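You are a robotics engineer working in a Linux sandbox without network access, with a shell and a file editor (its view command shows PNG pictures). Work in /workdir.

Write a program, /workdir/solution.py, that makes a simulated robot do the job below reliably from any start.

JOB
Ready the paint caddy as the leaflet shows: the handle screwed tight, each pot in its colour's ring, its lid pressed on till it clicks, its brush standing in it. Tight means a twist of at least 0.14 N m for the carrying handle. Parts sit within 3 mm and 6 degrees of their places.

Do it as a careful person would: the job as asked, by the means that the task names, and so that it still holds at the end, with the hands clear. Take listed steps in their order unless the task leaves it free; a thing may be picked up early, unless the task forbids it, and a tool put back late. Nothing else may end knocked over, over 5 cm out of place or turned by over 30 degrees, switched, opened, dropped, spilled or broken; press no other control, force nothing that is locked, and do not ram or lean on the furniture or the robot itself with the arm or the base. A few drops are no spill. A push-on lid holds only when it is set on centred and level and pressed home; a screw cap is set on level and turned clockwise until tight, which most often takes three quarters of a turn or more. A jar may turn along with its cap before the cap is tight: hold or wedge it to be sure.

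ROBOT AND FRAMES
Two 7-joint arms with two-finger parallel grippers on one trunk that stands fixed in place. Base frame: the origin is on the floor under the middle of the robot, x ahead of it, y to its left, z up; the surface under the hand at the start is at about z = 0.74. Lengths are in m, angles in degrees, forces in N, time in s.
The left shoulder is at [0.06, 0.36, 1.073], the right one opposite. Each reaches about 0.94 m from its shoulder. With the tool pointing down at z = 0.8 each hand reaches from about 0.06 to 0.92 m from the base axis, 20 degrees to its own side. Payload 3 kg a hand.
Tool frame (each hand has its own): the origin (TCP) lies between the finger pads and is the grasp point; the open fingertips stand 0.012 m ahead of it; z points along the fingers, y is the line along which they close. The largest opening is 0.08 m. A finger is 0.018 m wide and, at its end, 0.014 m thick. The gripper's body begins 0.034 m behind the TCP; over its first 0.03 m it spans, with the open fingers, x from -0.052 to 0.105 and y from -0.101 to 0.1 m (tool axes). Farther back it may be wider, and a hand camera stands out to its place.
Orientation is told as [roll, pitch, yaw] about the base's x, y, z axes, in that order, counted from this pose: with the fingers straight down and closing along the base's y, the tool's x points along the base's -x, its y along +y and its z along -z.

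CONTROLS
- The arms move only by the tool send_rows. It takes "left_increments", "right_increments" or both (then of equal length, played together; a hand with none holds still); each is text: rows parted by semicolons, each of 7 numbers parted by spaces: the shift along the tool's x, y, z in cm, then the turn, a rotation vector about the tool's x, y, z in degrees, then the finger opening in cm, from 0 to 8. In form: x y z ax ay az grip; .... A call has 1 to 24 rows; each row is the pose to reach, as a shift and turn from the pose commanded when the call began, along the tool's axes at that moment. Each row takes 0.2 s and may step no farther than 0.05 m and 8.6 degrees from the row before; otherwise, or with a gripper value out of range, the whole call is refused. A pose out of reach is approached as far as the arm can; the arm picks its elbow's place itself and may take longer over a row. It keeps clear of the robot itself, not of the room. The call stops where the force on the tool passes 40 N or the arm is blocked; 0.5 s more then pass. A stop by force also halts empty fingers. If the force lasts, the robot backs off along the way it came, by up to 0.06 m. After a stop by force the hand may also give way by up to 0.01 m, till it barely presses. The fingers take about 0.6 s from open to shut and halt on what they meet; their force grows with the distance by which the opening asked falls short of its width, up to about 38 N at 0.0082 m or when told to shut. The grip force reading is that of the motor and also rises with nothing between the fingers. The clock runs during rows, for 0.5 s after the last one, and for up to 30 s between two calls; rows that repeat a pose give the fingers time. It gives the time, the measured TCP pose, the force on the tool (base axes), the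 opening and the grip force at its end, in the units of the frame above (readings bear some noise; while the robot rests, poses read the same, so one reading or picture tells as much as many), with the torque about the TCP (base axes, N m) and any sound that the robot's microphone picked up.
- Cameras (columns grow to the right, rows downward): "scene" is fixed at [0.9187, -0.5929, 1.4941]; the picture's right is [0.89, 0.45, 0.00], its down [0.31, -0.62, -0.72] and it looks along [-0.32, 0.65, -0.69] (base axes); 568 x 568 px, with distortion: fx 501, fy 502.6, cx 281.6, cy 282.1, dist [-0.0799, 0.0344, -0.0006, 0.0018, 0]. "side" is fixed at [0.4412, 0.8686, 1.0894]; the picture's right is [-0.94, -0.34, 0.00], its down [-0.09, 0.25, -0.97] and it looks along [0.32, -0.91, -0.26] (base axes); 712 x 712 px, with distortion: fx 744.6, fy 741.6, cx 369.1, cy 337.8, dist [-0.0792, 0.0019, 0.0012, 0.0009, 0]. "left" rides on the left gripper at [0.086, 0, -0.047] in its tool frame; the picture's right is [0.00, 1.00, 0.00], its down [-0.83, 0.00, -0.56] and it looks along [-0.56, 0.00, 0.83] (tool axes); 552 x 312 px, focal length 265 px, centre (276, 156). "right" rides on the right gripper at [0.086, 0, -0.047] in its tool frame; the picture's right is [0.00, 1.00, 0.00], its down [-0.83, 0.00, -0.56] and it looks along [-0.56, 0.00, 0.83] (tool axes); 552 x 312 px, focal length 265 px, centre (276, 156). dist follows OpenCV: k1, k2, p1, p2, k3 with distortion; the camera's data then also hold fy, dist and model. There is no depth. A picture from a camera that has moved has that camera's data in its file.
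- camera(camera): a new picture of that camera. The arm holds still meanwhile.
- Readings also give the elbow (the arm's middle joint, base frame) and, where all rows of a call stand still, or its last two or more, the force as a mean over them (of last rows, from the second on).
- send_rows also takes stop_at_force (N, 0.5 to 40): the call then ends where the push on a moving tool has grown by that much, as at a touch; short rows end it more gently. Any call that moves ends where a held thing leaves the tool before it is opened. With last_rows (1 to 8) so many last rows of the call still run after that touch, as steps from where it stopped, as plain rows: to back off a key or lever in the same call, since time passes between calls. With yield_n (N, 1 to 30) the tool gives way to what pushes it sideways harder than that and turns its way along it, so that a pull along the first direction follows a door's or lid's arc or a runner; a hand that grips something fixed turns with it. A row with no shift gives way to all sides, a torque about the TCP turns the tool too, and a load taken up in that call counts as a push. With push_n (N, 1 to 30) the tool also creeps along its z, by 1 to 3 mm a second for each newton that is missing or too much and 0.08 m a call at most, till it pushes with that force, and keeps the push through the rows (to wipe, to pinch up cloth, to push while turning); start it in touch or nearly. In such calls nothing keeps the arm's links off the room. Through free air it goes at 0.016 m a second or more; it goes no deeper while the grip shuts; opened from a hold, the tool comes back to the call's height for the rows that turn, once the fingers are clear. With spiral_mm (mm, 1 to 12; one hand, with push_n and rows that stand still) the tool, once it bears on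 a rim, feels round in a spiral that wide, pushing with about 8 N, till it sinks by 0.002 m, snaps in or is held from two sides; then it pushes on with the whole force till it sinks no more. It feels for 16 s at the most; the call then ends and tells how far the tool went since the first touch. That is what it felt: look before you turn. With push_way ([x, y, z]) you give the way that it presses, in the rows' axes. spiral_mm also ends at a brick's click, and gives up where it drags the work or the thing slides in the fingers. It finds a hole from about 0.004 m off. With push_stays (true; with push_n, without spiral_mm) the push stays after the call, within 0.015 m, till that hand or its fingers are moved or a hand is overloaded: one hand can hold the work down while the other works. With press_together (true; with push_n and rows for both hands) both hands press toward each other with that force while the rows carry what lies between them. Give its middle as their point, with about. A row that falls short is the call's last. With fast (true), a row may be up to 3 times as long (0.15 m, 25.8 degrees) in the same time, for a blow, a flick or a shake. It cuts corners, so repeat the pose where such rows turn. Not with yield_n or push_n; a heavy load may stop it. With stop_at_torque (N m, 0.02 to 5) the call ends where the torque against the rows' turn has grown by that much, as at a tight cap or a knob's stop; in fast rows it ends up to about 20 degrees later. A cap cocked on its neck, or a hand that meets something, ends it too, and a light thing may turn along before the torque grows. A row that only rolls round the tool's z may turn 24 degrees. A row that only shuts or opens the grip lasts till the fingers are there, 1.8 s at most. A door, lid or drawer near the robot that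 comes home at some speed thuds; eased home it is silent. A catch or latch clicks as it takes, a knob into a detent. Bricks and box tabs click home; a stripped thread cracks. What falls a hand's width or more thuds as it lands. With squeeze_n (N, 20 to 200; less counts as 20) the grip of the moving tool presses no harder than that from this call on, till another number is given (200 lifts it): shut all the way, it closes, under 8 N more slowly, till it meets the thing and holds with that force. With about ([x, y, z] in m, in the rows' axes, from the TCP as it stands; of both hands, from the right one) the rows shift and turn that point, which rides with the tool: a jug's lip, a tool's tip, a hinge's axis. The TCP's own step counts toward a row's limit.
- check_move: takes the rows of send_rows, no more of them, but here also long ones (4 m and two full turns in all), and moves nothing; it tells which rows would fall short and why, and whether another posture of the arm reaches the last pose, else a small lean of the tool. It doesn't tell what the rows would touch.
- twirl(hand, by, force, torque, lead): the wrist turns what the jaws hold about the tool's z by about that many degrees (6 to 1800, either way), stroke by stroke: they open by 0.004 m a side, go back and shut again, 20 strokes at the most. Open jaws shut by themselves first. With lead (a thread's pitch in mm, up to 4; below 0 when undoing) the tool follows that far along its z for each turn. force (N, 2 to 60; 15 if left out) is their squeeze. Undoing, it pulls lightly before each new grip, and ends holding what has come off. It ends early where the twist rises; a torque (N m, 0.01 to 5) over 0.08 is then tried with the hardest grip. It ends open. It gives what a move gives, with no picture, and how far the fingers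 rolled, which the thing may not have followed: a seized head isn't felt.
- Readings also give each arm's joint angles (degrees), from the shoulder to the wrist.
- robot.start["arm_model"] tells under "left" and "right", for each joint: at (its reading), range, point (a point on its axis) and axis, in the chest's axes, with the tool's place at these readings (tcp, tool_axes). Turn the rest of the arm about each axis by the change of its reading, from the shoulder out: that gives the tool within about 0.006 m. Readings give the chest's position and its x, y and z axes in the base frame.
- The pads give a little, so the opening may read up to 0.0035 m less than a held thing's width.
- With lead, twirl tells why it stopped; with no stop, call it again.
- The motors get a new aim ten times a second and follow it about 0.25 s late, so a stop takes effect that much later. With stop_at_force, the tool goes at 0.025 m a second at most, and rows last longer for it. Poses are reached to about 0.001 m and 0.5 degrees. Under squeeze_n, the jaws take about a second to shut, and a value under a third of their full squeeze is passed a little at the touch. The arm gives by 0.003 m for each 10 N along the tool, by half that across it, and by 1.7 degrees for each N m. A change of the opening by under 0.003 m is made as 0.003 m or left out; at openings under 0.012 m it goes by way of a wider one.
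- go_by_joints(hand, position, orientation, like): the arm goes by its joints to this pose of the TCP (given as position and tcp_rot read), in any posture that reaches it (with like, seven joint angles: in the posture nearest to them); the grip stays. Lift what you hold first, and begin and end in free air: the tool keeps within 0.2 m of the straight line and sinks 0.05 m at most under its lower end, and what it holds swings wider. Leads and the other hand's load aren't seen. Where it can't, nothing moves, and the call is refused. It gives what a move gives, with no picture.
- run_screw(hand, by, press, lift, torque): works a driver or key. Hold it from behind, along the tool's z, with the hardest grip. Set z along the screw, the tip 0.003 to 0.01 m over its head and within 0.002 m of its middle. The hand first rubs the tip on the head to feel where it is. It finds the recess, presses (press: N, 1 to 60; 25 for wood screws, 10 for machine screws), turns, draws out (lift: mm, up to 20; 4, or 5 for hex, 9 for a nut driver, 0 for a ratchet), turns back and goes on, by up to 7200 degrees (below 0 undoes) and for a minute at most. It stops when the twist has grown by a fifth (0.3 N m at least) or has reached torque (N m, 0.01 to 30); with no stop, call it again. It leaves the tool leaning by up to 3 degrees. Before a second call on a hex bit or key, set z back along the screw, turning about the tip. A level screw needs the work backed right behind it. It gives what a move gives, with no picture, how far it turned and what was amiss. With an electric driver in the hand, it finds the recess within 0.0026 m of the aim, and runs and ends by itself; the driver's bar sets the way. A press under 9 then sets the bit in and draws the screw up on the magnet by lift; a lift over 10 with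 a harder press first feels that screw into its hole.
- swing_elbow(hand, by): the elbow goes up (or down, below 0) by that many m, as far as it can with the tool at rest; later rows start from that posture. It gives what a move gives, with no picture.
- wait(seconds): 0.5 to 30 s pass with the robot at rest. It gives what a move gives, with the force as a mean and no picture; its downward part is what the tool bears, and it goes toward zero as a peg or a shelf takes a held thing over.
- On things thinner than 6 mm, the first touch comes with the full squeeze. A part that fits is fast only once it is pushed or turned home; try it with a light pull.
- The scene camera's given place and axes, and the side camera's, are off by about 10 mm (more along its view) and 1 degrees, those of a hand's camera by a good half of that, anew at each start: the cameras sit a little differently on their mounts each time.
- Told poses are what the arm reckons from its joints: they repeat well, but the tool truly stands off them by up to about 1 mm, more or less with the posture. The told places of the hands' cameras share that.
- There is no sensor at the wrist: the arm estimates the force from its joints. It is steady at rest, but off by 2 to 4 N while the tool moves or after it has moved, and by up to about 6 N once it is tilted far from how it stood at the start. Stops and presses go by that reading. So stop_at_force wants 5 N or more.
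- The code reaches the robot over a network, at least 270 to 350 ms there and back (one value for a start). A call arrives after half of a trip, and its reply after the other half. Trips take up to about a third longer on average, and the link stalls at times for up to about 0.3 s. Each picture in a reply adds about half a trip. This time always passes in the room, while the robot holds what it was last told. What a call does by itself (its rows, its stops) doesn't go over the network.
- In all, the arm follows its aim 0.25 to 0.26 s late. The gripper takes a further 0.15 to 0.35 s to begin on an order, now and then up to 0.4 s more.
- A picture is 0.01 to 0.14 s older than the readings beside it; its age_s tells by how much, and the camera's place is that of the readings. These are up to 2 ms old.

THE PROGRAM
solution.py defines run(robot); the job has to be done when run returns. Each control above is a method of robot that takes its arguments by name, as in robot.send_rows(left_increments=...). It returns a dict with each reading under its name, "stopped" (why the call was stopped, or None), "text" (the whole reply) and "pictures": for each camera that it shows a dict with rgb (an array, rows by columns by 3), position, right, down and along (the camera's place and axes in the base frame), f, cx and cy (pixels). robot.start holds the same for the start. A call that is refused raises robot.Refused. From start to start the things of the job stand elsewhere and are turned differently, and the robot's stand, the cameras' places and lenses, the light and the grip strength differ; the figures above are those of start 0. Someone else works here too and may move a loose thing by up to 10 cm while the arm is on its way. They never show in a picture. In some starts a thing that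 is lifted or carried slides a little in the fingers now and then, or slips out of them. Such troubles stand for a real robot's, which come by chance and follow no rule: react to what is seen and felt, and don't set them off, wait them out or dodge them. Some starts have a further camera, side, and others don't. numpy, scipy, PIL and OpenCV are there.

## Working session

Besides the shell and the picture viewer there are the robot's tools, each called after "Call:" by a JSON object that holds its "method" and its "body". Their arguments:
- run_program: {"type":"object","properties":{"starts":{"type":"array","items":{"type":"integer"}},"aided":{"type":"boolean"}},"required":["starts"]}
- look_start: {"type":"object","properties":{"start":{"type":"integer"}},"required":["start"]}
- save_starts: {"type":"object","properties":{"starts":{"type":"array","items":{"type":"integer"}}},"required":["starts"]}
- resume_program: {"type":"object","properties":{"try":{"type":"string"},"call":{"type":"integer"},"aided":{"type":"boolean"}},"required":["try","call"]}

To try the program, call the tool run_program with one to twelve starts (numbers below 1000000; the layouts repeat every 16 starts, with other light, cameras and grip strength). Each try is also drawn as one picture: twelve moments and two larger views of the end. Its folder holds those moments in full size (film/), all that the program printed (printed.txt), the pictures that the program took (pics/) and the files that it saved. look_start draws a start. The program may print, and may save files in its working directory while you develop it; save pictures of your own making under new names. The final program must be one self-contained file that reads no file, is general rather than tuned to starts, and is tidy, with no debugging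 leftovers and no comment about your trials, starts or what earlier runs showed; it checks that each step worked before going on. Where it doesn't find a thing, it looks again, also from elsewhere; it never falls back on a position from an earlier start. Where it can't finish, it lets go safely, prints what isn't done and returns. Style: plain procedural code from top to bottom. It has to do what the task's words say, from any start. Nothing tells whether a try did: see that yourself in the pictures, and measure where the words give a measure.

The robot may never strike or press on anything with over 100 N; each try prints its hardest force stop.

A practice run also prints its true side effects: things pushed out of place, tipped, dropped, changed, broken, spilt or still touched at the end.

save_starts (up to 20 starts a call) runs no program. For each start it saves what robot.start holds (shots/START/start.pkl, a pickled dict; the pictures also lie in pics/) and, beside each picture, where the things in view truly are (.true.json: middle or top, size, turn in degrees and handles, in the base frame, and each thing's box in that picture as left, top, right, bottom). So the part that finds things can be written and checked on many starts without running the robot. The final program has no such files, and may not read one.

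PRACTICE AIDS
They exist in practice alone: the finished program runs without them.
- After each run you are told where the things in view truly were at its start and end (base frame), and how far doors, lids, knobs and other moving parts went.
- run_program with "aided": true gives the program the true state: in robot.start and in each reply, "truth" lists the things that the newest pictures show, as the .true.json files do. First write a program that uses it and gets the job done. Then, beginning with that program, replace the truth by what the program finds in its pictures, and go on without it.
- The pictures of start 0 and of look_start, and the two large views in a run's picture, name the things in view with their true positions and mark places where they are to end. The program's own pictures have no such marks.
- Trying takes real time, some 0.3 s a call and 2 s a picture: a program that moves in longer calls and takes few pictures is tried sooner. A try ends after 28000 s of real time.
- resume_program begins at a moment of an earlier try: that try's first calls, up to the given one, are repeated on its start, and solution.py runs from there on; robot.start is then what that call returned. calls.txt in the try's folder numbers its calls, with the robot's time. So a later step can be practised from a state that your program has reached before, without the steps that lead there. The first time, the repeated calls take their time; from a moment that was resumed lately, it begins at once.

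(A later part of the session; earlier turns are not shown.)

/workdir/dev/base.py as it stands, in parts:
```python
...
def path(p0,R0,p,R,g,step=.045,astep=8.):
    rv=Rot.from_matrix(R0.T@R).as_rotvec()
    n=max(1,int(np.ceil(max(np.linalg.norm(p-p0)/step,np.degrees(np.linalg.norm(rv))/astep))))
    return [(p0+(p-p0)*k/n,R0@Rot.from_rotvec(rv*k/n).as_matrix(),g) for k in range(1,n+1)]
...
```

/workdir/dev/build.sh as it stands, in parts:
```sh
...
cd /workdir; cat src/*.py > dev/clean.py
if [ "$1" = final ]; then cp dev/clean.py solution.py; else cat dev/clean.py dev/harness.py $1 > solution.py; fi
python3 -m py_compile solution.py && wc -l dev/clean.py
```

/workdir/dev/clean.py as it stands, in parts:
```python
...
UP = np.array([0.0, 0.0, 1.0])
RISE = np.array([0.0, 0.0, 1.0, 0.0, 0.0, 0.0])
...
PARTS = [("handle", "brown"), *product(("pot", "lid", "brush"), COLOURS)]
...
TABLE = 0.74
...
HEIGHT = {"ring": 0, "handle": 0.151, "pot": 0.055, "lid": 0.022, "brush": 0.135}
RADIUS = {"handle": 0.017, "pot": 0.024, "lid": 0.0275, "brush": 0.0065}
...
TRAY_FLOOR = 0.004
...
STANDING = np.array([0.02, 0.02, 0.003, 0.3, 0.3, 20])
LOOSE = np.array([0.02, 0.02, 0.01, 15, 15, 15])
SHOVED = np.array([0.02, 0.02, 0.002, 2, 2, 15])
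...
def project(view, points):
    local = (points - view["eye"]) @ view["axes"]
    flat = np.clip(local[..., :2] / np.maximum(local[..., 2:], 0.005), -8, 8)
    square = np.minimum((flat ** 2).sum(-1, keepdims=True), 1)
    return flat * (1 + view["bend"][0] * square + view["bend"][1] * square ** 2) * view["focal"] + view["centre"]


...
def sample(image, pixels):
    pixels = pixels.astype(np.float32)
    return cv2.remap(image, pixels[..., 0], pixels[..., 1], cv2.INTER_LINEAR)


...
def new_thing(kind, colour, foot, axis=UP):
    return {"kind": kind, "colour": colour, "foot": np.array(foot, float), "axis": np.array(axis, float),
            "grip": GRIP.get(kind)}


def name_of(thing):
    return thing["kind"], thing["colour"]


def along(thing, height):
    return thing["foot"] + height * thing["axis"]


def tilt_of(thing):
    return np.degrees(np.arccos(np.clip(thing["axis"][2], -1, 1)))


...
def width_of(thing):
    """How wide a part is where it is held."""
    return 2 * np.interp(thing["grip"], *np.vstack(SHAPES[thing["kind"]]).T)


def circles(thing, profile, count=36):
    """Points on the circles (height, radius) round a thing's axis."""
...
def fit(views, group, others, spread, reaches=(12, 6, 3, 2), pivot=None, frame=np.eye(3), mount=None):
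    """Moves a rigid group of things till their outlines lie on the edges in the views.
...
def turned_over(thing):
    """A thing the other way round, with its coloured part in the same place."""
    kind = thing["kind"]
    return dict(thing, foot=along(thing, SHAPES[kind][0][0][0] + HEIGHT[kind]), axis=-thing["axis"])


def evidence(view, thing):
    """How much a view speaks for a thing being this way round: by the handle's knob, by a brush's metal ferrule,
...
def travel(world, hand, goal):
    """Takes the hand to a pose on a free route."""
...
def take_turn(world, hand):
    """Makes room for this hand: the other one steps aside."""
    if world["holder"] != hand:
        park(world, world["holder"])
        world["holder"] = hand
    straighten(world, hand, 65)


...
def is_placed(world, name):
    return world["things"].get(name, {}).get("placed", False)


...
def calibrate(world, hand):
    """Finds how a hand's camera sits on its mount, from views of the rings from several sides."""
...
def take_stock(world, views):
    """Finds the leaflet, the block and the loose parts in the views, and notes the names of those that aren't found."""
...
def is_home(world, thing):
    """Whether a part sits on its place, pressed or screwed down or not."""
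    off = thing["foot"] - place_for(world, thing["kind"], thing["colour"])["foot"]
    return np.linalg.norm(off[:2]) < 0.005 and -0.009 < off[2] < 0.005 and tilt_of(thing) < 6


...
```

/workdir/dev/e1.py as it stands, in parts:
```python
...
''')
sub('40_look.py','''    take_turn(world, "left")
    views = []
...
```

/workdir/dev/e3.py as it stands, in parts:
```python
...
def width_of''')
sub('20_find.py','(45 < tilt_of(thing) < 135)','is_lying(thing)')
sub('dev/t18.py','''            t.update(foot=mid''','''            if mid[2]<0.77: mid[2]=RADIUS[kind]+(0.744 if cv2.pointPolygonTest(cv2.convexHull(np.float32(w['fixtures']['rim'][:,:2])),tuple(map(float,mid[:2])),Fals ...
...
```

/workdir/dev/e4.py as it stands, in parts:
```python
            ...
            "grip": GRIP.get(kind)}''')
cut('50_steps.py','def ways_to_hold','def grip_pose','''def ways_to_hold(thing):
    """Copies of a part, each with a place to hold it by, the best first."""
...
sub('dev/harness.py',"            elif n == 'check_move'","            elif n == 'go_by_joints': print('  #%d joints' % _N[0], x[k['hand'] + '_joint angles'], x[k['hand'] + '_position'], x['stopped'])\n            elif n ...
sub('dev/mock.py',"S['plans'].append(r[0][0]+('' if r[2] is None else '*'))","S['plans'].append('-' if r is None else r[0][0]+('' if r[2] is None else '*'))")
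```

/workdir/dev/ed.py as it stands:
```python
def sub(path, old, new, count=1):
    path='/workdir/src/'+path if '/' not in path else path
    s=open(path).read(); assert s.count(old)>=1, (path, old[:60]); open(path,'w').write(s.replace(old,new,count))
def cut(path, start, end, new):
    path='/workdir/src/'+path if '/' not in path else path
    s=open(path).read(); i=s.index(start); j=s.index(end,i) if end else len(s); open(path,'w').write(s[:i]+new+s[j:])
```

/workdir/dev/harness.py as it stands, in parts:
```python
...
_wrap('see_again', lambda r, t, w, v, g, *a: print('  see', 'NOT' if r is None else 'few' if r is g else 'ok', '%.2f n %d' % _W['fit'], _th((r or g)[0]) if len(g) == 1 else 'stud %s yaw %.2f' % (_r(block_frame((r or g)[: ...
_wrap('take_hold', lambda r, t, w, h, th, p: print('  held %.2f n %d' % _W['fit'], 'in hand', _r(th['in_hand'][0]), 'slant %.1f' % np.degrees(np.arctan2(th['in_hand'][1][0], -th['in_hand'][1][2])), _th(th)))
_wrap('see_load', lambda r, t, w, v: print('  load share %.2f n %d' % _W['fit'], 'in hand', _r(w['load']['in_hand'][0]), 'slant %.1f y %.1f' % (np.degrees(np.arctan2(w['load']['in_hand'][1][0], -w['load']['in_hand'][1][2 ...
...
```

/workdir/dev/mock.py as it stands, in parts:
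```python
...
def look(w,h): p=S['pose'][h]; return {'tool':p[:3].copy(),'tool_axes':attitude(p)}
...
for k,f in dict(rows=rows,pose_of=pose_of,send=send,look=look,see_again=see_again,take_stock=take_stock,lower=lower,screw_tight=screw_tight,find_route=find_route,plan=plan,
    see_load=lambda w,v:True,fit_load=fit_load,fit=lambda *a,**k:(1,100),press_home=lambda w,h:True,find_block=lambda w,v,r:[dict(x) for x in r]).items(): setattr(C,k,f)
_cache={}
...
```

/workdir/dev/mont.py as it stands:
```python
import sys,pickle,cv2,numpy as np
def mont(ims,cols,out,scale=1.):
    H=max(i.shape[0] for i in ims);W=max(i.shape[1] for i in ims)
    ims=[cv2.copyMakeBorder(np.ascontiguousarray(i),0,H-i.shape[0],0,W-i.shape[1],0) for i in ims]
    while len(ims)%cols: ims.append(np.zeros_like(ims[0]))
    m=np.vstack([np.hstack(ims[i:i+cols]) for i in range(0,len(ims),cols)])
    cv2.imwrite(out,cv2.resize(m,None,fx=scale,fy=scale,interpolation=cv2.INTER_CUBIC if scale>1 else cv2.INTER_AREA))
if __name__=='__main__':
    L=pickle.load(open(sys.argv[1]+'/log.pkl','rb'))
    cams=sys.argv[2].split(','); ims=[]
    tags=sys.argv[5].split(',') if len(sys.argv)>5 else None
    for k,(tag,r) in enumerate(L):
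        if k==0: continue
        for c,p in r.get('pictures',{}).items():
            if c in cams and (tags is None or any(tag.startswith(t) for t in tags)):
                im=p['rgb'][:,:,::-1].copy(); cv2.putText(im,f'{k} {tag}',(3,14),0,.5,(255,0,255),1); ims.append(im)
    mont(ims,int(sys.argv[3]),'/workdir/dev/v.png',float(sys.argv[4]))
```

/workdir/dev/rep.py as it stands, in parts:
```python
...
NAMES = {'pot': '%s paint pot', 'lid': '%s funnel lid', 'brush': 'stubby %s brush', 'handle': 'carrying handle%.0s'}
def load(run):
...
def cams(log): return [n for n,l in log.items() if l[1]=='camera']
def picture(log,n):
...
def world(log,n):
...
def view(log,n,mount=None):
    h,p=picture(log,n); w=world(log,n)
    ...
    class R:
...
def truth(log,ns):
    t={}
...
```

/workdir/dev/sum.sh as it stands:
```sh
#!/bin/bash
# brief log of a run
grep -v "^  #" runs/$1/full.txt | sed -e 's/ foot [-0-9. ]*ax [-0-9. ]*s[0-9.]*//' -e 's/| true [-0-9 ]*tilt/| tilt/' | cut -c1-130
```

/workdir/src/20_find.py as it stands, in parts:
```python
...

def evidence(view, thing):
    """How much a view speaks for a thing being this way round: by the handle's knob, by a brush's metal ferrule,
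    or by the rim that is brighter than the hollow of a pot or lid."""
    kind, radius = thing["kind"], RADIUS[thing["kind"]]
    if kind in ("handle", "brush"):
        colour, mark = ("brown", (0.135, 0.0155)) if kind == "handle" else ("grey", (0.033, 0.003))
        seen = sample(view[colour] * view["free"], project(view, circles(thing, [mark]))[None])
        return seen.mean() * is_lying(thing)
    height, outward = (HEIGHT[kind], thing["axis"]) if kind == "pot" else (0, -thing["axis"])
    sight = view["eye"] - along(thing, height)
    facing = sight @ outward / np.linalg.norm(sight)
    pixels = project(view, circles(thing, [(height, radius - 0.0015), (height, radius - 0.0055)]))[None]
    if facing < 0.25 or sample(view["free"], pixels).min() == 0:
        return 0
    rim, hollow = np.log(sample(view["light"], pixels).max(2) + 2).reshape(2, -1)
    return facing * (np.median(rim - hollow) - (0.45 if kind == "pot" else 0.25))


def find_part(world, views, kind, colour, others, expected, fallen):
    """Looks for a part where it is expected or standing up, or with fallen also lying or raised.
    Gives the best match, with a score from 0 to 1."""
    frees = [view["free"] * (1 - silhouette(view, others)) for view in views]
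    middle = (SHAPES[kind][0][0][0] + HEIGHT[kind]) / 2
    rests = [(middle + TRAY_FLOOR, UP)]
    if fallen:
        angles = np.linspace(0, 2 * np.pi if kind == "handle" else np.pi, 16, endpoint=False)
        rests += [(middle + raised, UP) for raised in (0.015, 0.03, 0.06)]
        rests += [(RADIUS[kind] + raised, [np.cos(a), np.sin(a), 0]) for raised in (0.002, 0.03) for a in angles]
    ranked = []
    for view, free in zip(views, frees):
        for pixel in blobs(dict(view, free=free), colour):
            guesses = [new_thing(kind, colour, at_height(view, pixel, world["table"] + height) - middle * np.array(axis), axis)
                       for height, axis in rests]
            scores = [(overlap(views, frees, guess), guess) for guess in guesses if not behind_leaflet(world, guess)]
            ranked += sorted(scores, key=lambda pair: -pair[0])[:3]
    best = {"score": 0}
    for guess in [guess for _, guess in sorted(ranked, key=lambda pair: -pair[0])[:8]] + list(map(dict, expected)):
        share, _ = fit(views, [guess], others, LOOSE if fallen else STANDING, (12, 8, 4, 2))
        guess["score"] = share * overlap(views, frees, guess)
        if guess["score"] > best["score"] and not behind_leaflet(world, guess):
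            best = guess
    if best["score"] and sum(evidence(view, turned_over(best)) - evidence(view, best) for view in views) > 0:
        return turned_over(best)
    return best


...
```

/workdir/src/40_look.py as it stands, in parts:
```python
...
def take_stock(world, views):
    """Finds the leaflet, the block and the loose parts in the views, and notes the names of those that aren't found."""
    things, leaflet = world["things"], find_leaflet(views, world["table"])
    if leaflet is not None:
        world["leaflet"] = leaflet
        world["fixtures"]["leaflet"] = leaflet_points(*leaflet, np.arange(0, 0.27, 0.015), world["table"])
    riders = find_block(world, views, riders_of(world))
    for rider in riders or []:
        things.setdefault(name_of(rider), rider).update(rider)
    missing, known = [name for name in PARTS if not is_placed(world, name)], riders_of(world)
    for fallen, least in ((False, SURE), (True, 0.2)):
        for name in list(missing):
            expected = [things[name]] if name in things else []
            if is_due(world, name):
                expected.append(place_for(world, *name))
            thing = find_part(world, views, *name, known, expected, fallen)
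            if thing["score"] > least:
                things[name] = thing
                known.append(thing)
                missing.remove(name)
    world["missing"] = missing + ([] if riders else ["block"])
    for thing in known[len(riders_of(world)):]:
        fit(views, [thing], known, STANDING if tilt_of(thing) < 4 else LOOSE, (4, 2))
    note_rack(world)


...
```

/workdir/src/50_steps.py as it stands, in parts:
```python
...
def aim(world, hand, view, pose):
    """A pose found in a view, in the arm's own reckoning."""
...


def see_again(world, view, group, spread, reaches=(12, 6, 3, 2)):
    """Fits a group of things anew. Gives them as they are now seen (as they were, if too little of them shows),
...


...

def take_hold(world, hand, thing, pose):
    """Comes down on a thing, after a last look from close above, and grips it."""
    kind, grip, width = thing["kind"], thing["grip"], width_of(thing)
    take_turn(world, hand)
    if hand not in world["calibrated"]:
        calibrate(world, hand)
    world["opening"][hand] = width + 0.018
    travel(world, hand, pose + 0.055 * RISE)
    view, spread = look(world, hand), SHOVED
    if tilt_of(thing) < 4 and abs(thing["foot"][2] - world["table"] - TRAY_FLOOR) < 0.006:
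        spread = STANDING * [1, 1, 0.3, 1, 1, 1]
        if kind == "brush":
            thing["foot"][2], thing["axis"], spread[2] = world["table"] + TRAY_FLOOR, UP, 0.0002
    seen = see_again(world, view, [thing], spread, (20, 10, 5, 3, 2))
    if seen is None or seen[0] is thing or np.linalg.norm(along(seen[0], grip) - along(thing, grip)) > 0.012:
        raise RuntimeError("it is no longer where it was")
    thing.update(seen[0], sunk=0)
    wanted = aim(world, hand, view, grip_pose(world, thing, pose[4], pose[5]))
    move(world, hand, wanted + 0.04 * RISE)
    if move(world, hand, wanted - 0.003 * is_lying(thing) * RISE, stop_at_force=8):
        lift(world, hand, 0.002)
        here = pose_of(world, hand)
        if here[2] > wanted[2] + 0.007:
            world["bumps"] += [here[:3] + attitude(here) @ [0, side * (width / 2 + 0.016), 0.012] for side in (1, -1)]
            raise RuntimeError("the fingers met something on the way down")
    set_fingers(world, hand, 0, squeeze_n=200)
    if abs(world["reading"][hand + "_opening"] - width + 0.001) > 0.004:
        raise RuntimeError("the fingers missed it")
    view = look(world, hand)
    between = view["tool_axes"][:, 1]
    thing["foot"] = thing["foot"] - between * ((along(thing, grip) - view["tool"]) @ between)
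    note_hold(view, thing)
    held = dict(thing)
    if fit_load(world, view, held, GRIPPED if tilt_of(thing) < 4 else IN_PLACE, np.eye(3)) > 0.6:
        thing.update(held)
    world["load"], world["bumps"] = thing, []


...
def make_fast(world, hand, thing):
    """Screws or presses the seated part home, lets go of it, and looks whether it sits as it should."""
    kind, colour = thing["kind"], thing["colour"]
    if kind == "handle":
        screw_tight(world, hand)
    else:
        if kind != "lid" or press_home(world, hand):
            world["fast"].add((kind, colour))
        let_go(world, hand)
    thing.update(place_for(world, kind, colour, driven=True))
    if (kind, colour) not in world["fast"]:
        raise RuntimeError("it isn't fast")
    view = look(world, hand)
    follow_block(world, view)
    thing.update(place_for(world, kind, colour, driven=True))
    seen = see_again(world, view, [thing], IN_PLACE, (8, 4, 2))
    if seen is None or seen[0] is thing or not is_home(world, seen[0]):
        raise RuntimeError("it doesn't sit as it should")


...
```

```bash
cd /workdir; grep -n "DROP ('brush', 'red')" -A95 runs/018_start9/full.txt | grep "picture\|red brush" | cut -c1-190
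```

```text
581-red brush: it slipped out of the fingers
586-  #440 picture left
588-  #443 picture left
590-  #446 picture left
595-  #   red brush foot 720.0 -115.7 759.1 ax 57.0 6.3 s0.72 | true 783 -109 756 tilt 85 err 4.1 0.7 3.2
597-  #449 picture left
599-  #452 picture left
604-  #   red brush foot 890.8 -94.2 766.1 ax -56.5 -7.7 s0.55 | true 783 -109 756 tilt 85 err 41.3 5.8 3.2
606-        0.00000e+00,  1.87782e+02]), 0.12, 'red brush foot 470.4 -22.3 746.5 ax 0.0 57.3 s0.00 | true 783 -109 756 tilt 85 err -312.6 154.2 -9.5')
610-  #458 picture right
611-  see ok 0.88 n 138 red brush foot 890.2 -94.4 766.3 ax -56.5 -8.1 s0.55 | true 783 -109 756 tilt 85 err 40.7 5.0 4.7
615-  #462 picture right
616-  held 0.83 n 150 in hand 119.4 -0.5 -1.8 slant -94.5 red brush foot 890.5 -94.3 764.7 ax -56.5 -8.3 s0.55 | true 783 -110 756 tilt 85 err 40.9 5.9 3.8
619-  #466 picture right
620-  load share 0.79 n 150 in hand 118.3 -0.4 -1.8 slant -94.8 y 0.3 red brush foot 471.3 -20.8 794.0 ax -0.9 57.3 s0.55 | true 469 86 794 tilt 89 err 1.2 -39.3 0.2
628-  #473 picture right
629-  see ok 0.90 n 118 red brush foot 469.8 -23.0 745.3 ax 0.2 57.3 s0.55 | true 469 84 746 tilt 90 err 1.0 -39.5 0.2
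633-  #477 picture right
634-  held 0.82 n 141 in hand 99.0 -0.0 67.5 slant -59.8 red brush foot 469.4 -22.8 746.0 ax -0.0 57.3 s0.55 | true 468 84 747 tilt 90 err 1.4 -39.3 -0.1
637-  #481 picture right
638-  load share 0.78 n 142 in hand 99.0 -0.0 67.5 slant -59.8 y 0.0 red brush foot 630.4 56.0 834.0 ax -0.2 -0.4 s0.55 | true 629 55 941 tilt 180 err 1.3 0.6 -39.5
647-  #487 picture right
649-  see NOT 0.24 n 84 red brush foot 629.7 55.2 755.6 ax 0.0 0.0 s0.55 | true 629 55 823 tilt 180 err 0.7 0.2 0.1
650-red brush: it doesn't sit as it should
656-  #496 picture left
658-  #499 picture left
660-  #502 picture left
665-  #   red brush foot 629.7 55.2 755.6 ax 0.0 0.0 s0.55 | true 629 55 823 tilt 180 err 0.7 0.2 0.1
667-  #505 picture left
669-  #508 picture left
```

```bash
cd /workdir; cat > dev/t22.py <<'E'
from rep import *
from mont import mont
st,log=load(sys.argv[1]); ims=[]; kind,col=sys.argv[2].split(':')
for n in map(int,sys.argv[3:]):
    h,p=picture(log,n); v=view(log,n); tr=truth(log,[m for m in cams(log) if m<=n])[NAMES[kind]%col]
    c=project(v,np.array(tr['centre'])); s=3
    big=cv2.resize(p['rgb'][...,::-1],None,fx=s,fy=s,interpolation=cv2.INTER_CUBIC); r=int(np.clip(0.1*265/np.linalg.norm(v['eye']-tr['centre'])*s,100,400))
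    im=cv2.resize(cv2.getRectSubPix(big,(2*r,2*r),(float(c[0]*s),float(c[1]*s))),(300,300),interpolation=cv2.INTER_AREA); cv2.putText(im,str(n),(3,14),0,.5,(255,0,255),1); ims.append(im)
mont(ims,4,'dev/v.png',1)
E
python3 dev/t22.py 018_start9 brush:red 446 449 452 458 466 473 481 499
```

```text
(no output)
```

View /workdir/dev/v.png

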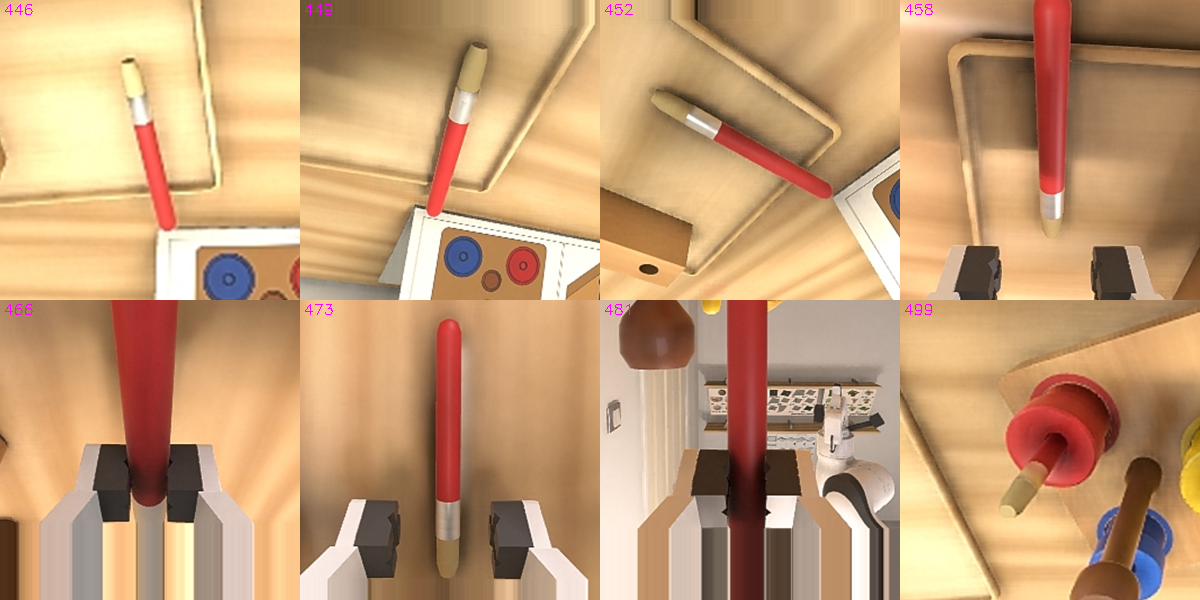

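```bash
cd /workdir; grep -n "DROP ('brush', 'blue')" -A75 runs/018_start12/full.txt | grep "picture\|blue brush\|plan" | cut -c1-170; dev/sum.sh 018_start12 | grep "DROP\|: \|plan\|drag" | cut -c1-150 | head -40
```

```text
604-blue brush: it slipped out of the fingers
611-  #438 picture left
613-  #441 picture left
615-  #444 picture left
622-  #   blue brush foot 785.9 207.3 827.1 ax -37.6 -38.3 s0.21 | true 707 132 800 tilt 31 err 34.6 30.1 3.6
624-  #447 picture left
626-  #450 picture left
633-  #   blue brush foot 725.4 183.0 890.1 ax -10.8 -27.4 s0.37 | true 707 132 800 tilt 31 err 5.6 18.8 32.2
635-  #453 picture left
637-  #456 picture left
639-  #459 picture left
641-  #462 picture left
643-  #465 picture left
650-  #   blue brush foot 724.3 184.2 888.8 ax -10.4 -28.2 s0.62 | true 707 132 800 tilt 31 err 5.1 19.0 31.4
652-  #468 picture left
654-  #471 picture left
661-  #   blue brush foot 724.2 184.3 888.9 ax -10.3 -28.2 s0.68 | true 707 132 800 tilt 31 err 5.0 19.0 31.4
662-  plan 1.3s ('right', array([   0.722,    0.177,    0.876,    0.   ,   65.   , -110.122]), 0.015000000000000013, 'blue brush foot 469.4 95.6 746.5 ax 0.0 57.3 s0.00 |
667-  #479 picture right
668-  see few 0.00 n 0 blue brush foot 724.2 184.3 888.9 ax -10.3 -28.2 s0.68 | true 707 132 800 tilt 31 err 5.0 19.0 31.4
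669-blue brush: it is no longer where it was
674-  #486 picture left
676-  #489 picture left
  plan 0.6s ('left', array([  0.739,   0.429,   0.878,   0.   ,   0.   , -30.   ]), 0.135, None)
DROP ('handle', 'brown') 8 17 706 333 804
brown handle: it slipped out of the fingers
  plan 0.6s ('left', array([  0.707,   0.333,   0.874,   0.   ,   0.   , -80.   ]), 0.135, None)
  plan 0.6s ('left', array([   0.746,    0.53 ,    0.787,    0.   ,  -20.   , -130.   ]), 0.044, None)
  plan 0.7s ('left', array([   0.589,    0.437,    0.787,    0.   ,  -20.   , -100.   ]), 0.044, None)
DROP ('pot', 'yellow') 6 11 642 345 796
yellow pot: it slipped out of the fingers
  plan 1.9s ('left', array([ 0.648,  0.353,  0.768,  0.   ,  0.   , 83.199]), 0.037, 'yellow pot | tilt 65 err -182.1 -198.9 -8.0'
  plan 0.6s ('left', array([  0.469,   0.172,   0.764,   0.   , -30.   , -90.183]), 0.037, None)
yellow pot: it doesn't sit as it should
  plan 2.6s ('left', array([   0.682,    0.277,    0.796,    0.   ,  -45.   , -100.   ]), 0.011000000000000003, 'yellow pot | tilt
  plan 0.7s ('left', array([ 0.472,  0.172,  0.763,  0.   , 50.   , 90.123]), 0.037, None)
  plan 0.7s ('left', array([  0.675,   0.512,   0.788,   0.   , -20.   ,  20.   ]), 0.044, None)
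  plan 1.0s ('left', array([ 7.39e-01, -3.50e-02,  7.64e-01,  0.00e+00, -2.00e+01, -4.00e+01]), 0.02, None)
DROP ('lid', 'blue') 21 23 724 153 826
blue lid: it slipped out of the fingers
  plan 3.8s ('right', array([ 7.16e-01,  7.50e-02,  7.60e-01,  0.00e+00, -3.50e+01,  9.00e+01]), 0.0019999999999999983, 'blue lid 
  plan 0.6s ('right', array([ 0.471,  0.166,  0.768,  0.   , 35.   , 89.918]), 0.014, None)
  plan 1.0s ('left', array([ 5.67e-01, -3.00e-02,  7.64e-01,  0.00e+00, -2.00e+01, -4.00e+01]), 0.02, None)
  plan 1.2s ('left', array([ 6.54e-01, -2.90e-02,  7.64e-01,  0.00e+00, -2.00e+01, -4.00e+01]), 0.02, None)
  plan 0.7s ('left', array([   0.649,   -0.132,    0.866,    0.   ,  -20.   , -100.   ]), 0.12, None)
DROP ('brush', 'blue') 12 15 712 148 849
blue brush: it slipped out of the fingers
  plan 1.3s ('right', array([   0.722,    0.177,    0.876,    0.   ,   65.   , -110.122]), 0.015000000000000013, 'blue brush | til
blue brush: it is no longer where it was
  plan 1.3s ('right', array([   0.722,    0.176,    0.876,    0.   ,   65.   , -110.237]), 0.015000000000000013, 'blue brush | til
blue brush: it is no longer where it was
  plan 1.5s ('right', array([   0.722,    0.177,    0.877,    0.   ,   65.   , -110.27 ]), 0.015000000000000013, 'blue brush | til
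blue brush: it is no longer where it was
  plan 1.5s ('right', array([   0.722,    0.177,    0.877,    0.   ,   65.   , -109.899]), 0.015000000000000013, 'blue brush | til
blue brush: it is no longer where it was
  plan 0.9s ('left', array([ 5.75e-01, -1.29e-01,  8.66e-01,  0.00e+00, -2.00e+01, -1.40e+02]), 0.12, None)
DROP ('brush', 'yellow') 13 21 587 173 849
yellow brush: it slipped out of the fingers
  plan 0.9s ('left', array([   0.585,    0.174,    0.89 ,    0.   ,  -20.   , -120.   ]), 0.12, None)
  plan 0.7s ('left', array([  0.724,  -0.135,   0.865,   0.   , -20.   , -30.   ]), 0.12, None)
DROP ('brush', 'red') 6 16 689 -23 832
red brush: it slipped out of the fingers
  plan 0.8s ('left', array([ 6.88e-01, -2.40e-02,  8.63e-01,  0.00e+00, -2.00e+01, -3.00e+01]), 0.12, None)
```

```bash
cd /workdir; python3 dev/t22.py 018_start12 brush:blue 441 447 450 453 465 468 471 479; cp dev/v.png dev/v1.png; grep -n "DROP ('pot', 'yellow')" -A75 runs/018_start12/full.txt | grep "picture\|yellow pot" | cut -c1-170
```

```text
232-yellow pot: it slipped out of the fingers
236-  #184 picture left
238-  #187 picture left
240-  #190 picture left
246-  #   yellow pot foot 654.0 386.6 778.9 ax -8.5 -53.5 s0.84 | true 650 361 772 tilt 65 err -0.1 -0.0 -2.1 
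254-  #193 picture left
256-  #196 picture left
262-  #   yellow pot foot 651.7 386.0 783.6 ax -6.2 -51.8 s0.78 | true 650 361 772 tilt 65 err -1.2 0.2 0.2 
269-  plan 1.9s ('left', array([ 0.648,  0.353,  0.768,  0.   ,  0.   , 83.199]), 0.037, 'yellow pot foot 467.9 134.6 764.0 ax 0.0 57.3 s0.00 | true 650 361 772 tilt 65 e
272-  #200 picture left
273-  see ok 0.96 n 150 yellow pot foot 651.8 386.1 783.5 ax -6.1 -52.2 s0.78 | true 650 361 772 tilt 65 err -1.2 0.0 0.5
277-  #204 picture left
278-  held 0.23 n 47 in hand -34.7 -0.0 -16.3 slant 113.0 yellow pot foot 651.5 386.1 783.5 ax -6.1 -52.2 s0.78 | true 649 361 772 tilt 66 err -0.4 0.1 0.5
282-  #209 picture left
283-  load share 1.00 n 47 in hand -34.7 -0.0 -16.3 slant 113.0 y 0.0 yellow pot foot 467.6 134.2 809.7 ax -0.2 57.3 s0.78 | true 468 161 809 tilt 89 err -0.5 0.7 0.5
291-  #216 picture left
292-  see ok 0.71 n 150 yellow pot foot 468.3 133.5 763.8 ax 0.7 57.3 s0.78 | true 469 161 764 tilt 90 err -0.4 0.0 -0.4
296-  #220 picture left
297-  held 0.73 n 49 in hand -33.5 0.1 15.2 slant 60.5 yellow pot foot 468.3 133.4 763.8 ax 0.7 57.3 s0.78 | true 470 161 764 tilt 90 err -1.4 -0.1 -0.4
301-  #225 picture left
302-  load share 1.00 n 49 in hand -33.5 0.1 15.2 slant 60.5 y -0.1 yellow pot foot 681.0 279.1 782.3 ax -0.3 -0.3 s0.78 | true 682 278 810 tilt 180 err -1.1 0.9 -0.2
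```

View /workdir/dev/v1.png

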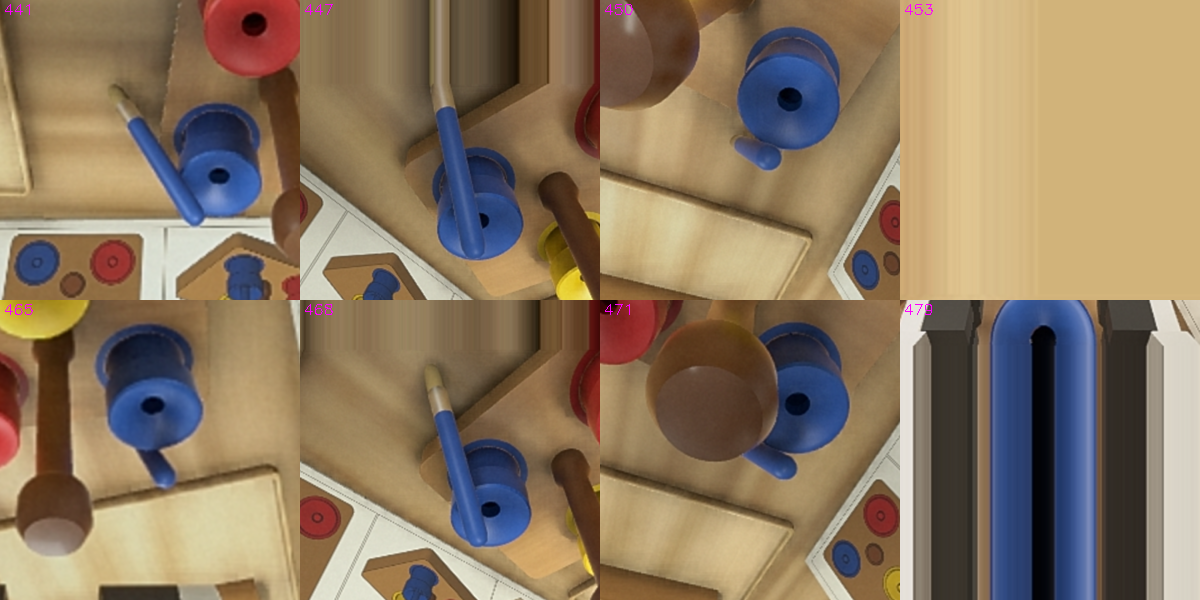

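```bash
cd /workdir; sed -i 's/0.1\*265/(0.1 if kind in ("brush","handle") else 0.05)*265/; s/100,400/50,400/' dev/t22.py; python3 dev/t22.py 018_start12 pot:yellow 184 187 193 196 200 204 216 220; cat > dev/t23.py <<'E'
from rep import *
st,log=load('018_start12')
for ns,m in (((184,187,190,193,196,200),200),((216,),216)):
  t=world(log,m)['things']['pot','yellow']
  for n in ns:
    v=view(log,n); print(n,evidence(v,t),evidence(v,turned_over(t)))
E
python3 dev/t23.py
```

```text
184 0 0.2917205189670268
187 0 0
190 0 0
193 0 0
196 0 0.65492984266361
200 0 0
216 -0.3362999878204881 0
```

View /workdir/dev/v.png

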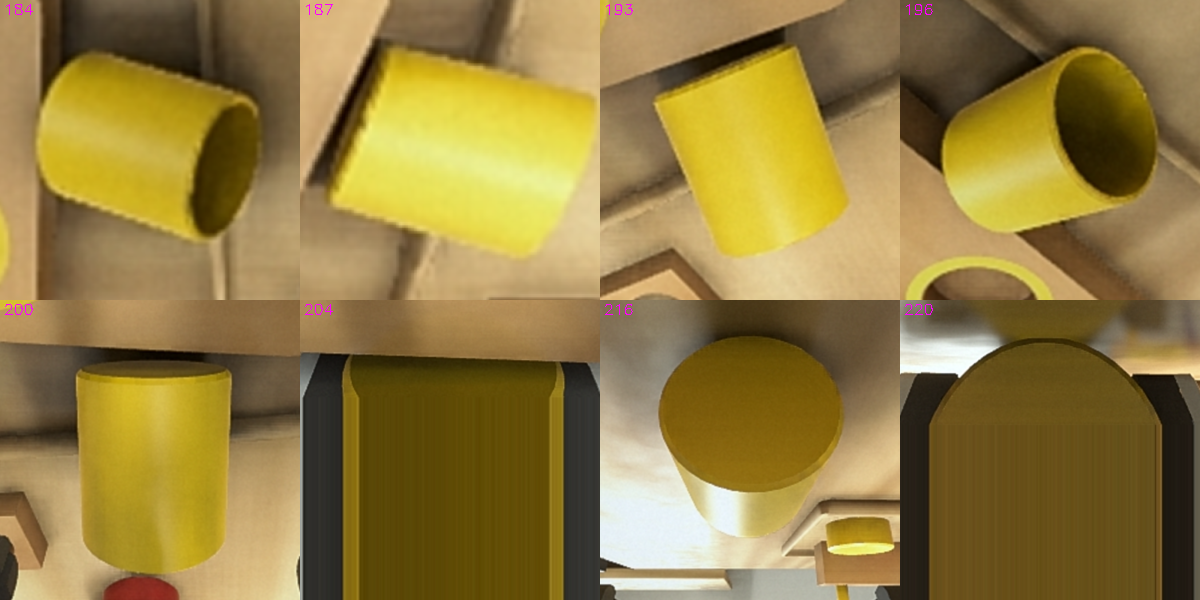

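```bash
cd /workdir; cat > dev/t23.py <<'E'
from rep import *
st,log=load('018_start12')
ev=C.evidence
def evidence(v,t):
    r=ev(v,t)
    if name_of(t)==('pot','yellow'): print('   ',t['foot'].round(4),t['axis'].round(2),'%.2f'%r)
    return r
C.evidence=evidence
w=world(log,184)
for ns in ((184,187,190),(184,187,190,193,196)):
    take_stock(w,[view(log,n) for n in ns]); t=w['things']['pot','yellow']; print(t)
E
python3 dev/t23.py
```

```text
    [ 0.5642 -0.0324  0.7926] [ 0.  0. -1.] 0.00
    [ 0.5642 -0.0323  0.7376] [-0. -0.  1.] 0.00
    [ 0.5642 -0.0324  0.7926] [ 0.  0. -1.] 0.00
    [ 0.5642 -0.0323  0.7376] [-0. -0.  1.] -0.36
    [ 0.5642 -0.0324  0.7926] [ 0.  0. -1.] 0.00
    [ 0.5642 -0.0323  0.7376] [-0. -0.  1.] -0.42
    [0.6546 0.3867 0.7783] [-0.17 -0.94 -0.31] 0.00
    [0.6453 0.3352 0.7615] [0.17 0.94 0.31] -0.09
    [0.6546 0.3867 0.7783] [-0.17 -0.94 -0.31] 0.00
    [0.6453 0.3352 0.7615] [0.17 0.94 0.31] 0.00
    [0.6546 0.3867 0.7783] [-0.17 -0.94 -0.31] 0.00
    [0.6453 0.3352 0.7615] [0.17 0.94 0.31] 0.00
{'kind': 'pot', 'colour': 'yellow', 'foot': array([0.65399374, 0.38663768, 0.77886418]), 'axis': array([-0.14808852, -0.9336477 , -0.32614684]), 'grip': 0.044, 'score': np.float64(0.8358738524419768)}
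    [0.6452 0.3353 0.762 ] [0.15 0.93 0.33] -0.03
    [0.6534 0.3866 0.78  ] [-0.15 -0.93 -0.33] 0.00
    [0.6452 0.3353 0.762 ] [0.15 0.93 0.33] 0.00
    [0.6534 0.3866 0.78  ] [-0.15 -0.93 -0.33] 0.00
    [0.6452 0.3353 0.762 ] [0.15 0.93 0.33] 0.00
    [0.6534 0.3866 0.78  ] [-0.15 -0.93 -0.33] 0.00
    [0.6452 0.3353 0.762 ] [0.15 0.93 0.33] 0.00
    [0.6534 0.3866 0.78  ] [-0.15 -0.93 -0.33] 0.00
    [0.6452 0.3353 0.762 ] [0.15 0.93 0.33] -0.14
    [0.6534 0.3866 0.78  ] [-0.15 -0.93 -0.33] 0.00
{'kind': 'pot', 'colour': 'yellow', 'foot': array([0.65171287, 0.38602978, 0.78363616]), 'axis': array([-0.10773398, -0.90334336, -0.41516764]), 'grip': 0.044, 'score': np.float64(0.7783997359943065)}
```

```bash
cd /workdir; cat > dev/e5.py <<'E'
import sys; sys.path.insert(0,'dev')
from ed import *
cut('20_find.py','def evidence','def find_part','''def evidence(view, thing):
    """How much a view speaks for a thing being this way round: by the handle's knob, by a brush's metal ferrule
    next to its bristles, or by the rim that is brighter than the hollow of a pot or lid."""
    kind, radius = thing["kind"], RADIUS[thing["kind"]]
    if kind in ("handle", "brush"):
        colour, marks = ("brown", [(0.135, 0.0155), (0.135, 0.022)]) if kind == "handle" else ("grey", [(0.033, 0.003), (0.012, 0.003)])
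        on, off = sample(view[colour] * view["free"], project(view, circles(thing, marks))[None]).reshape(2, -1).mean(1)
        return max(on - off, 0) + 0.2 * thing["axis"][2] - (thing["foot"][2] < TABLE - 0.008)
    height, outward = (HEIGHT[kind], thing["axis"]) if kind == "pot" else (0, -thing["axis"])
    sight = view["eye"] - along(thing, height)
    facing = sight @ outward / np.linalg.norm(sight)
    pixels = project(view, circles(thing, [(height, radius - 0.0015), (height, radius - 0.0055)]))[None]
    if facing < 0.25 or sample(view["free"], pixels).min() == 0:
        return 0
    rim, hollow = np.log(sample(view["light"], pixels).max(2) + 2).reshape(2, -1)
    return facing * (np.median(rim - hollow) - (0.45 if kind == "pot" else 0.25))


def doubt_of_way(views, thing):
    """How much more the views speak for a thing being the other way round."""
    return sum(evidence(view, turned_over(thing)) - evidence(view, thing) for view in views)


''')
cut('20_find.py','''    if best["score"] and sum(evidence''','''    return best
''','')
sub('40_look.py','''        fit(views, [thing], known, STANDING if tilt_of(thing) < 4 else LOOSE, (4, 2))
''','''        fit(views, [thing], known, STANDING if tilt_of(thing) < 4 else LOOSE, (6, 4, 3, 2, 2))
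        if doubt_of_way(views, thing) > 0:
            thing.update(turned_over(thing))
''')
E
python3 dev/e5.py; dev/build.sh; cat dev/t12.py; cat > dev/t24.py <<'E'
from rep import *
import re,collections
# way-round doubt in last looks and final looks (things as fitted there)
out=collections.defaultdict(list)
for run in sys.argv[1:]:
    st,log=load(run); cs=cams(log); lines=open(f'runs/{run}/full.txt').read().split('\n'); n=None
    for l in lines:
        m=re.match(r'  #(\d+) picture',l)
        if m: n=int(m[1])
        m=re.match(r'  see ok \S+ n \d+ (\w+) (\w+) foot (\S+) (\S+) (\S+) ax (\S+) (\S+) s\S+ \| true .* tilt (\d+)',l)
        if m:
            c,k=m[1],m[2]; w=world(log,n); old=w['things'][k,c]; ax=np.array([float(m[6]),float(m[7])])/57.3
            t=new_thing(k,c,np.array([float(x) for x in m.group(3,4,5)])/1000,[*ax,np.sign(old['axis'][2])*np.sqrt(max(1-ax@ax,0))])
            d=doubt_of_way([view(log,n)],t)
            if tilt_of(t)>10 or int(m[8])>10: print(run,n,c,k,'tilt %.0f true %s doubt %.2f'%(tilt_of(t),m[8],d))
            else: out[k,'placed' if old.get('placed') else 'home' if is_home(w,t) else 'loose'].append(d)
for k,v in sorted(out.items()): print(k,len(v),np.percentile(v,[0,10,50,90,100]).round(2))
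E
python3 dev/t24.py 015_start2 016_start3 016_start4 016_start5 017_start6 017_start7 018_start9 018_start12
```

```text
1335 dev/clean.py
from rep import *
sc={}
def surveys(run):
    st,log=load(run); cs=cams(log); out=[]
    pos=lambda n: np.array(world(log,n)['reading']['left_position']) if log[n][4] else np.zeros(3)
    for i,n in enumerate(cs):
        if log[n][2]['camera']=='left' and np.linalg.norm(pos(n)-[0.58,0.42,1.05])<0.01 and i+2<len(cs): out.append(cs[i:i+3])
    return log,out
def trial(run,log,ns,forget=True):
    w=world(log,ns[-1]); views=[view(log,n) for n in ns]; tr=truth(log,ns)
    for name in list(w['things']):
        if forget and name[0]!='ring' and not w['things'][name].get('placed'): del w['things'][name]
    t=time.time(); take_stock(w,views); s=''
    for name,th in w['things'].items():
        if name[0]=='ring' or th.get('placed') or name in w['missing']: continue
        x=tr.get(NAMES[name[0]]%name[1]); e=99 if x is None else np.linalg.norm(along(th,HEIGHT[name[0]]/2)-x['centre'])*1000
        cal='left' in w['calibrated']
        sc.setdefault((name[0],cal,e<(6 if cal else 20)),[]).append(th['score'])
        if e>(6 if cal else 20) or th['score']<SURE or x['tilt']>3: s+=' | %s %s e%.0f s%.2f tilt %.0f/%s'%(*name,e,th['score'],tilt_of(th),x and x['tilt'])
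    print(run,ns[0],len(ns),'cal' if 'left' in w['calibrated'] else '   ','missing',w['missing'],'%.1fs'%(time.time()-t),s)
if __name__=='__main__':
    for run in sys.argv[1:]:
        log,S=surveys(run)
        for ns in S[:6]: trial(run,log,ns)
    log=load('015_start2')[1]; trial('015',log,[191,194,197,200,203,206,209,212]); trial('015',log,[191,194,197,185,188])
    for k in sorted(sc): print(k,len(sc[k]),np.percentile(sc[k],[0,10,50,100]).round(2))
017_start6 179 red pot tilt 23 true 22 doubt -1.09
017_start6 241 blue pot tilt 90 true 90 doubt -0.52
017_start7 82 brown handle tilt 88 true 85 doubt -0.39
017_start7 104 brown handle tilt 90 true 85 doubt -0.41
017_start7 126 brown handle tilt 88 true 85 doubt -0.42
017_start7 145 brown handle tilt 89 true 85 doubt -0.42
017_start7 167 brown handle tilt 88 true 85 doubt -0.42
017_start7 189 brown handle tilt 88 true 85 doubt -0.40
017_start7 211 brown handle tilt 88 true 85 doubt -0.39
017_start7 521 brown handle tilt 89 true 85 doubt -0.40
017_start7 542 brown handle tilt 87 true 85 doubt -0.44
018_start9 458 red brush tilt 95 true 85 doubt 1.04
018_start9 473 red brush tilt 90 true 90 doubt 1.00
018_start12 200 yellow pot tilt 113 true 65 doubt 0.00
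018_start12 216 yellow pot tilt 90 true 90 doubt 0.33
018_start12 249 yellow pot tilt 180 true 180 doubt 0.00
018_start12 265 yellow pot tilt 90 true 90 doubt 0.00
018_start12 332 blue lid tilt 179 true 180 doubt -0.19
018_start12 350 blue lid tilt 90 true 90 doubt 0.00
('brush', 'home') 18 [-0.4  -0.4  -0.4  -0.23  0.25]
('brush', 'loose') 28 [-0.68 -0.42 -0.4  -0.33  0.16]
('handle', 'home') 6 [-0.88 -0.86 -0.81 -0.72 -0.72]
('handle', 'loose') 10 [-0.93 -0.91 -0.84 -0.77 -0.76]
('lid', 'home') 23 [-0.29 -0.26 -0.2  -0.14  0.  ]
('lid', 'loose') 22 [-0.37 -0.31 -0.16 -0.06 -0.01]
('lid', 'placed') 19 [-0.38 -0.3  -0.18  0.    0.  ]
('pot', 'home') 20 [-0.86 -0.79 -0.63 -0.4   0.  ]
('pot', 'loose') 25 [-1.12 -0.97 -0.75 -0.59 -0.45]
('pot', 'placed') 27 [-0.63 -0.54 -0.37  0.    0.01]
```

```bash
cd /workdir; cat > dev/e6.py <<'E'
import sys; sys.path.insert(0,'dev')
from ed import *
cut('50_steps.py','def take_hold','    wanted = aim(','''def look_closely(world, hand, thing, pose):
    """Brings the open hand close over its pose on a thing, and sees exactly where the thing is."""
    take_turn(world, hand)
    if hand not in world["calibrated"]:
        calibrate(world, hand)
    world["opening"][hand] = width_of(thing) + 0.018
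    travel(world, hand, pose + 0.055 * RISE)
    view, spread = look(world, hand), SHOVED
    if tilt_of(thing) < 4 and abs(thing["foot"][2] - world["table"] - TRAY_FLOOR) < 0.006:
        spread = STANDING * [1, 1, 0.3, 1, 1, 1]
        if thing["kind"] == "brush":
            thing["foot"][2], thing["axis"], spread[2] = world["table"] + TRAY_FLOOR, UP, 0.0002
    seen = see_again(world, view, [thing], spread, (20, 10, 5, 3, 2))
    if seen is None or np.linalg.norm(along(seen[0], thing["grip"]) - along(thing, thing["grip"])) > 0.012:
        raise RuntimeError("it is no longer where it was")
    thing.update(seen[0], sunk=0)
    return view


def take_hold(world, hand, thing, pose, view):
    """Comes down on a thing as that view shows it, and grips it."""
    width = width_of(thing)
''')
sub('50_steps.py','along(thing, grip) - view["tool"]','along(thing, thing["grip"]) - view["tool"]')
sub('50_steps.py','''        take_hold(world, hand, thing, pose)
''','''        view = look_closely(world, hand, thing, pose)
        if tilt_of(thing) > 10 and doubt_of_way([view], thing) > 0.15:
            thing.update(turned_over(thing))
            return
        take_hold(world, hand, thing, pose, view)
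''')
sub('50_steps.py','''or not is_home(world, seen[0]):
        raise RuntimeError("it doesn't sit''','''or not is_home(world, seen[0]) or doubt_of_way([view], seen[0]) > 0.25:
        raise RuntimeError("it doesn't sit''')
sub('dev/harness.py',"lambda r, t, w, h, th, p: print('  held","lambda r, t, w, h, th, *p: print('  held")
sub('dev/mock.py',"see_load=lambda","doubt_of_way=lambda v,t:0,see_load=lambda")
E
python3 dev/e6.py; dev/build.sh; python3 dev/mock.py 3; cat > dev/t25.py <<'E'
from rep import *
import re
# replays every stock-taking that has something fallen in it, with the views that it had
for run in sys.argv[1:]:
    st,log=load(run); ns=[]; seen=set(); count=0
    for l in open(f'runs/{run}/full.txt'):
        m=re.match(r'  #(\d+) picture',l)
        if m: ns.append(int(m[1]))
        elif not l.startswith(('  #','  stock','  route')): ns=[]
        if l.startswith('  stock'):
            ns=[n for n in ns if log[n][2]['camera']=='left']; tr=truth(log,ns); w=world(log,ns[-1])
            odd=[n for n in PARTS if tr.get(NAMES[n[0]]%n[1],{}).get('tilt',0)>5 and not is_placed(w,n)]
            key=(len(ns),str([np.round(tr[NAMES[n[0]]%n[1]]['centre'],2) for n in odd]))
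            if not odd or key in seen or 'left' not in w['calibrated']: continue
            seen.add(key)
            for t in w['things'].values(): t.setdefault('grip',0.01)
            take_stock(w,[view(log,n) for n in ns])
            print(run,ns[0],len(ns),w['missing'],*['| %s %s e%.0f s%.2f tilt %.0f/%s'%(*n,1000*np.linalg.norm(along(w['things'][n],HEIGHT[n[0]]/2)-tr[NAMES[n[0]]%n[1]]['centre']),w['things'][n]['score'],tilt_of(w['things'][n]),tr[NAMES[n[0]]%n[1]]['tilt']) for n in odd])
E
python3 dev/t25.py 015_start2 017_start6 017_start7 018_start9 018_start12
```

```text
1344 dev/clean.py
The paint caddy is ready.
3 plans l l l l l l l l l l checks 40 routes 40 5.4s max 0.9 sim 293 real 16Traceback (most recent call last):
  File "/workdir/dev/t25.py", line 18, in <module>
    print(run,ns[0],len(ns),w['missing'],*['| %s %s e%.0f s%.2f tilt %.0f/%s'%(*n,1000*np.linalg.norm(along(w['things'][n],HEIGHT[n[0]]/2)-tr[NAMES[n[0]]%n[1]]['centre']),w['things'][n]['score'],tilt_of(w['things'][n]),tr[NAMES[n[0]]%n[1]]['tilt']) for n in odd])
                                                                                                                                                                           ~~~~~~~~~~~~~~^^^^^^^^^
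KeyError: 'score'
```

```bash
cd /workdir; sed -i "s/w\['things'\]\[n\]\['score'\]/w['things'][n].get('score',0)/" dev/t25.py; python3 dev/t25.py 015_start2 017_start6 017_start7 018_start9 018_start12 | cut -c1-250
```

```text
015_start2 118 3 [('pot', 'red'), ('lid', 'yellow')] | pot red e1 s0.00 tilt 0/180 | lid yellow e1 s0.00 tilt 89/91
015_start2 118 8 [] | pot red e2 s0.94 tilt 180/180 | lid yellow e1 s0.93 tilt 91/91
015_start2 191 3 [('handle', 'brown'), ('pot', 'red'), ('lid', 'yellow')] | handle brown e2 s0.00 tilt 88/88 | pot red e1 s0.00 tilt 0/180 | lid yellow e1 s0.00 tilt 90/91
015_start2 191 8 [] | handle brown e6 s0.46 tilt 82/88 | pot red e1 s0.88 tilt 180/180 | lid yellow e1 s0.90 tilt 90/91
017_start6 164 3 [] | pot red e8 s0.67 tilt 180/22
017_start6 164 5 [] | pot red e1 s0.79 tilt 19/22
017_start6 226 3 [] | pot blue e1 s0.91 tilt 89/90
017_start6 226 5 [] | pot blue e2 s0.92 tilt 90/90
017_start7 67 3 [] | handle brown e1 s0.65 tilt 85/85
017_start7 67 5 [] | handle brown e1 s0.81 tilt 85/85
018_start9 440 3 [] | brush red e4 s0.72 tilt 90/85
018_start9 440 5 [] | brush red e2 s0.55 tilt 84/85
018_start9 496 3 [('brush', 'red')] | brush red e1 s0.55 tilt 0/180
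018_start9 496 5 [('brush', 'red')] | brush red e1 s0.55 tilt 0/180
018_start9 496 10 [('brush', 'red')] | brush red e1 s0.55 tilt 0/180
018_start9 496 12 [('brush', 'red')] | brush red e1 s0.55 tilt 0/180
018_start12 184 3 [] | pot yellow e2 s0.84 tilt 108/65
018_start12 184 5 [] | pot yellow e1 s0.78 tilt 66/65
018_start12 234 3 [] | pot yellow e1 s0.89 tilt 180/180
018_start12 234 5 [] | pot yellow e2 s0.84 tilt 180/180
018_start12 314 3 [] | lid blue e1 s0.88 tilt 180/180
018_start12 314 5 [] | lid blue e1 s0.84 tilt 178/180
018_start12 438 3 [] | brush blue e9 s0.21 tilt 55/31
018_start12 438 5 [] | brush blue e5 s0.37 tilt 32/31
018_start12 438 10 [] | brush blue e5 s0.62 tilt 32/31
018_start12 438 12 [] | brush blue e5 s0.68 tilt 32/31
```

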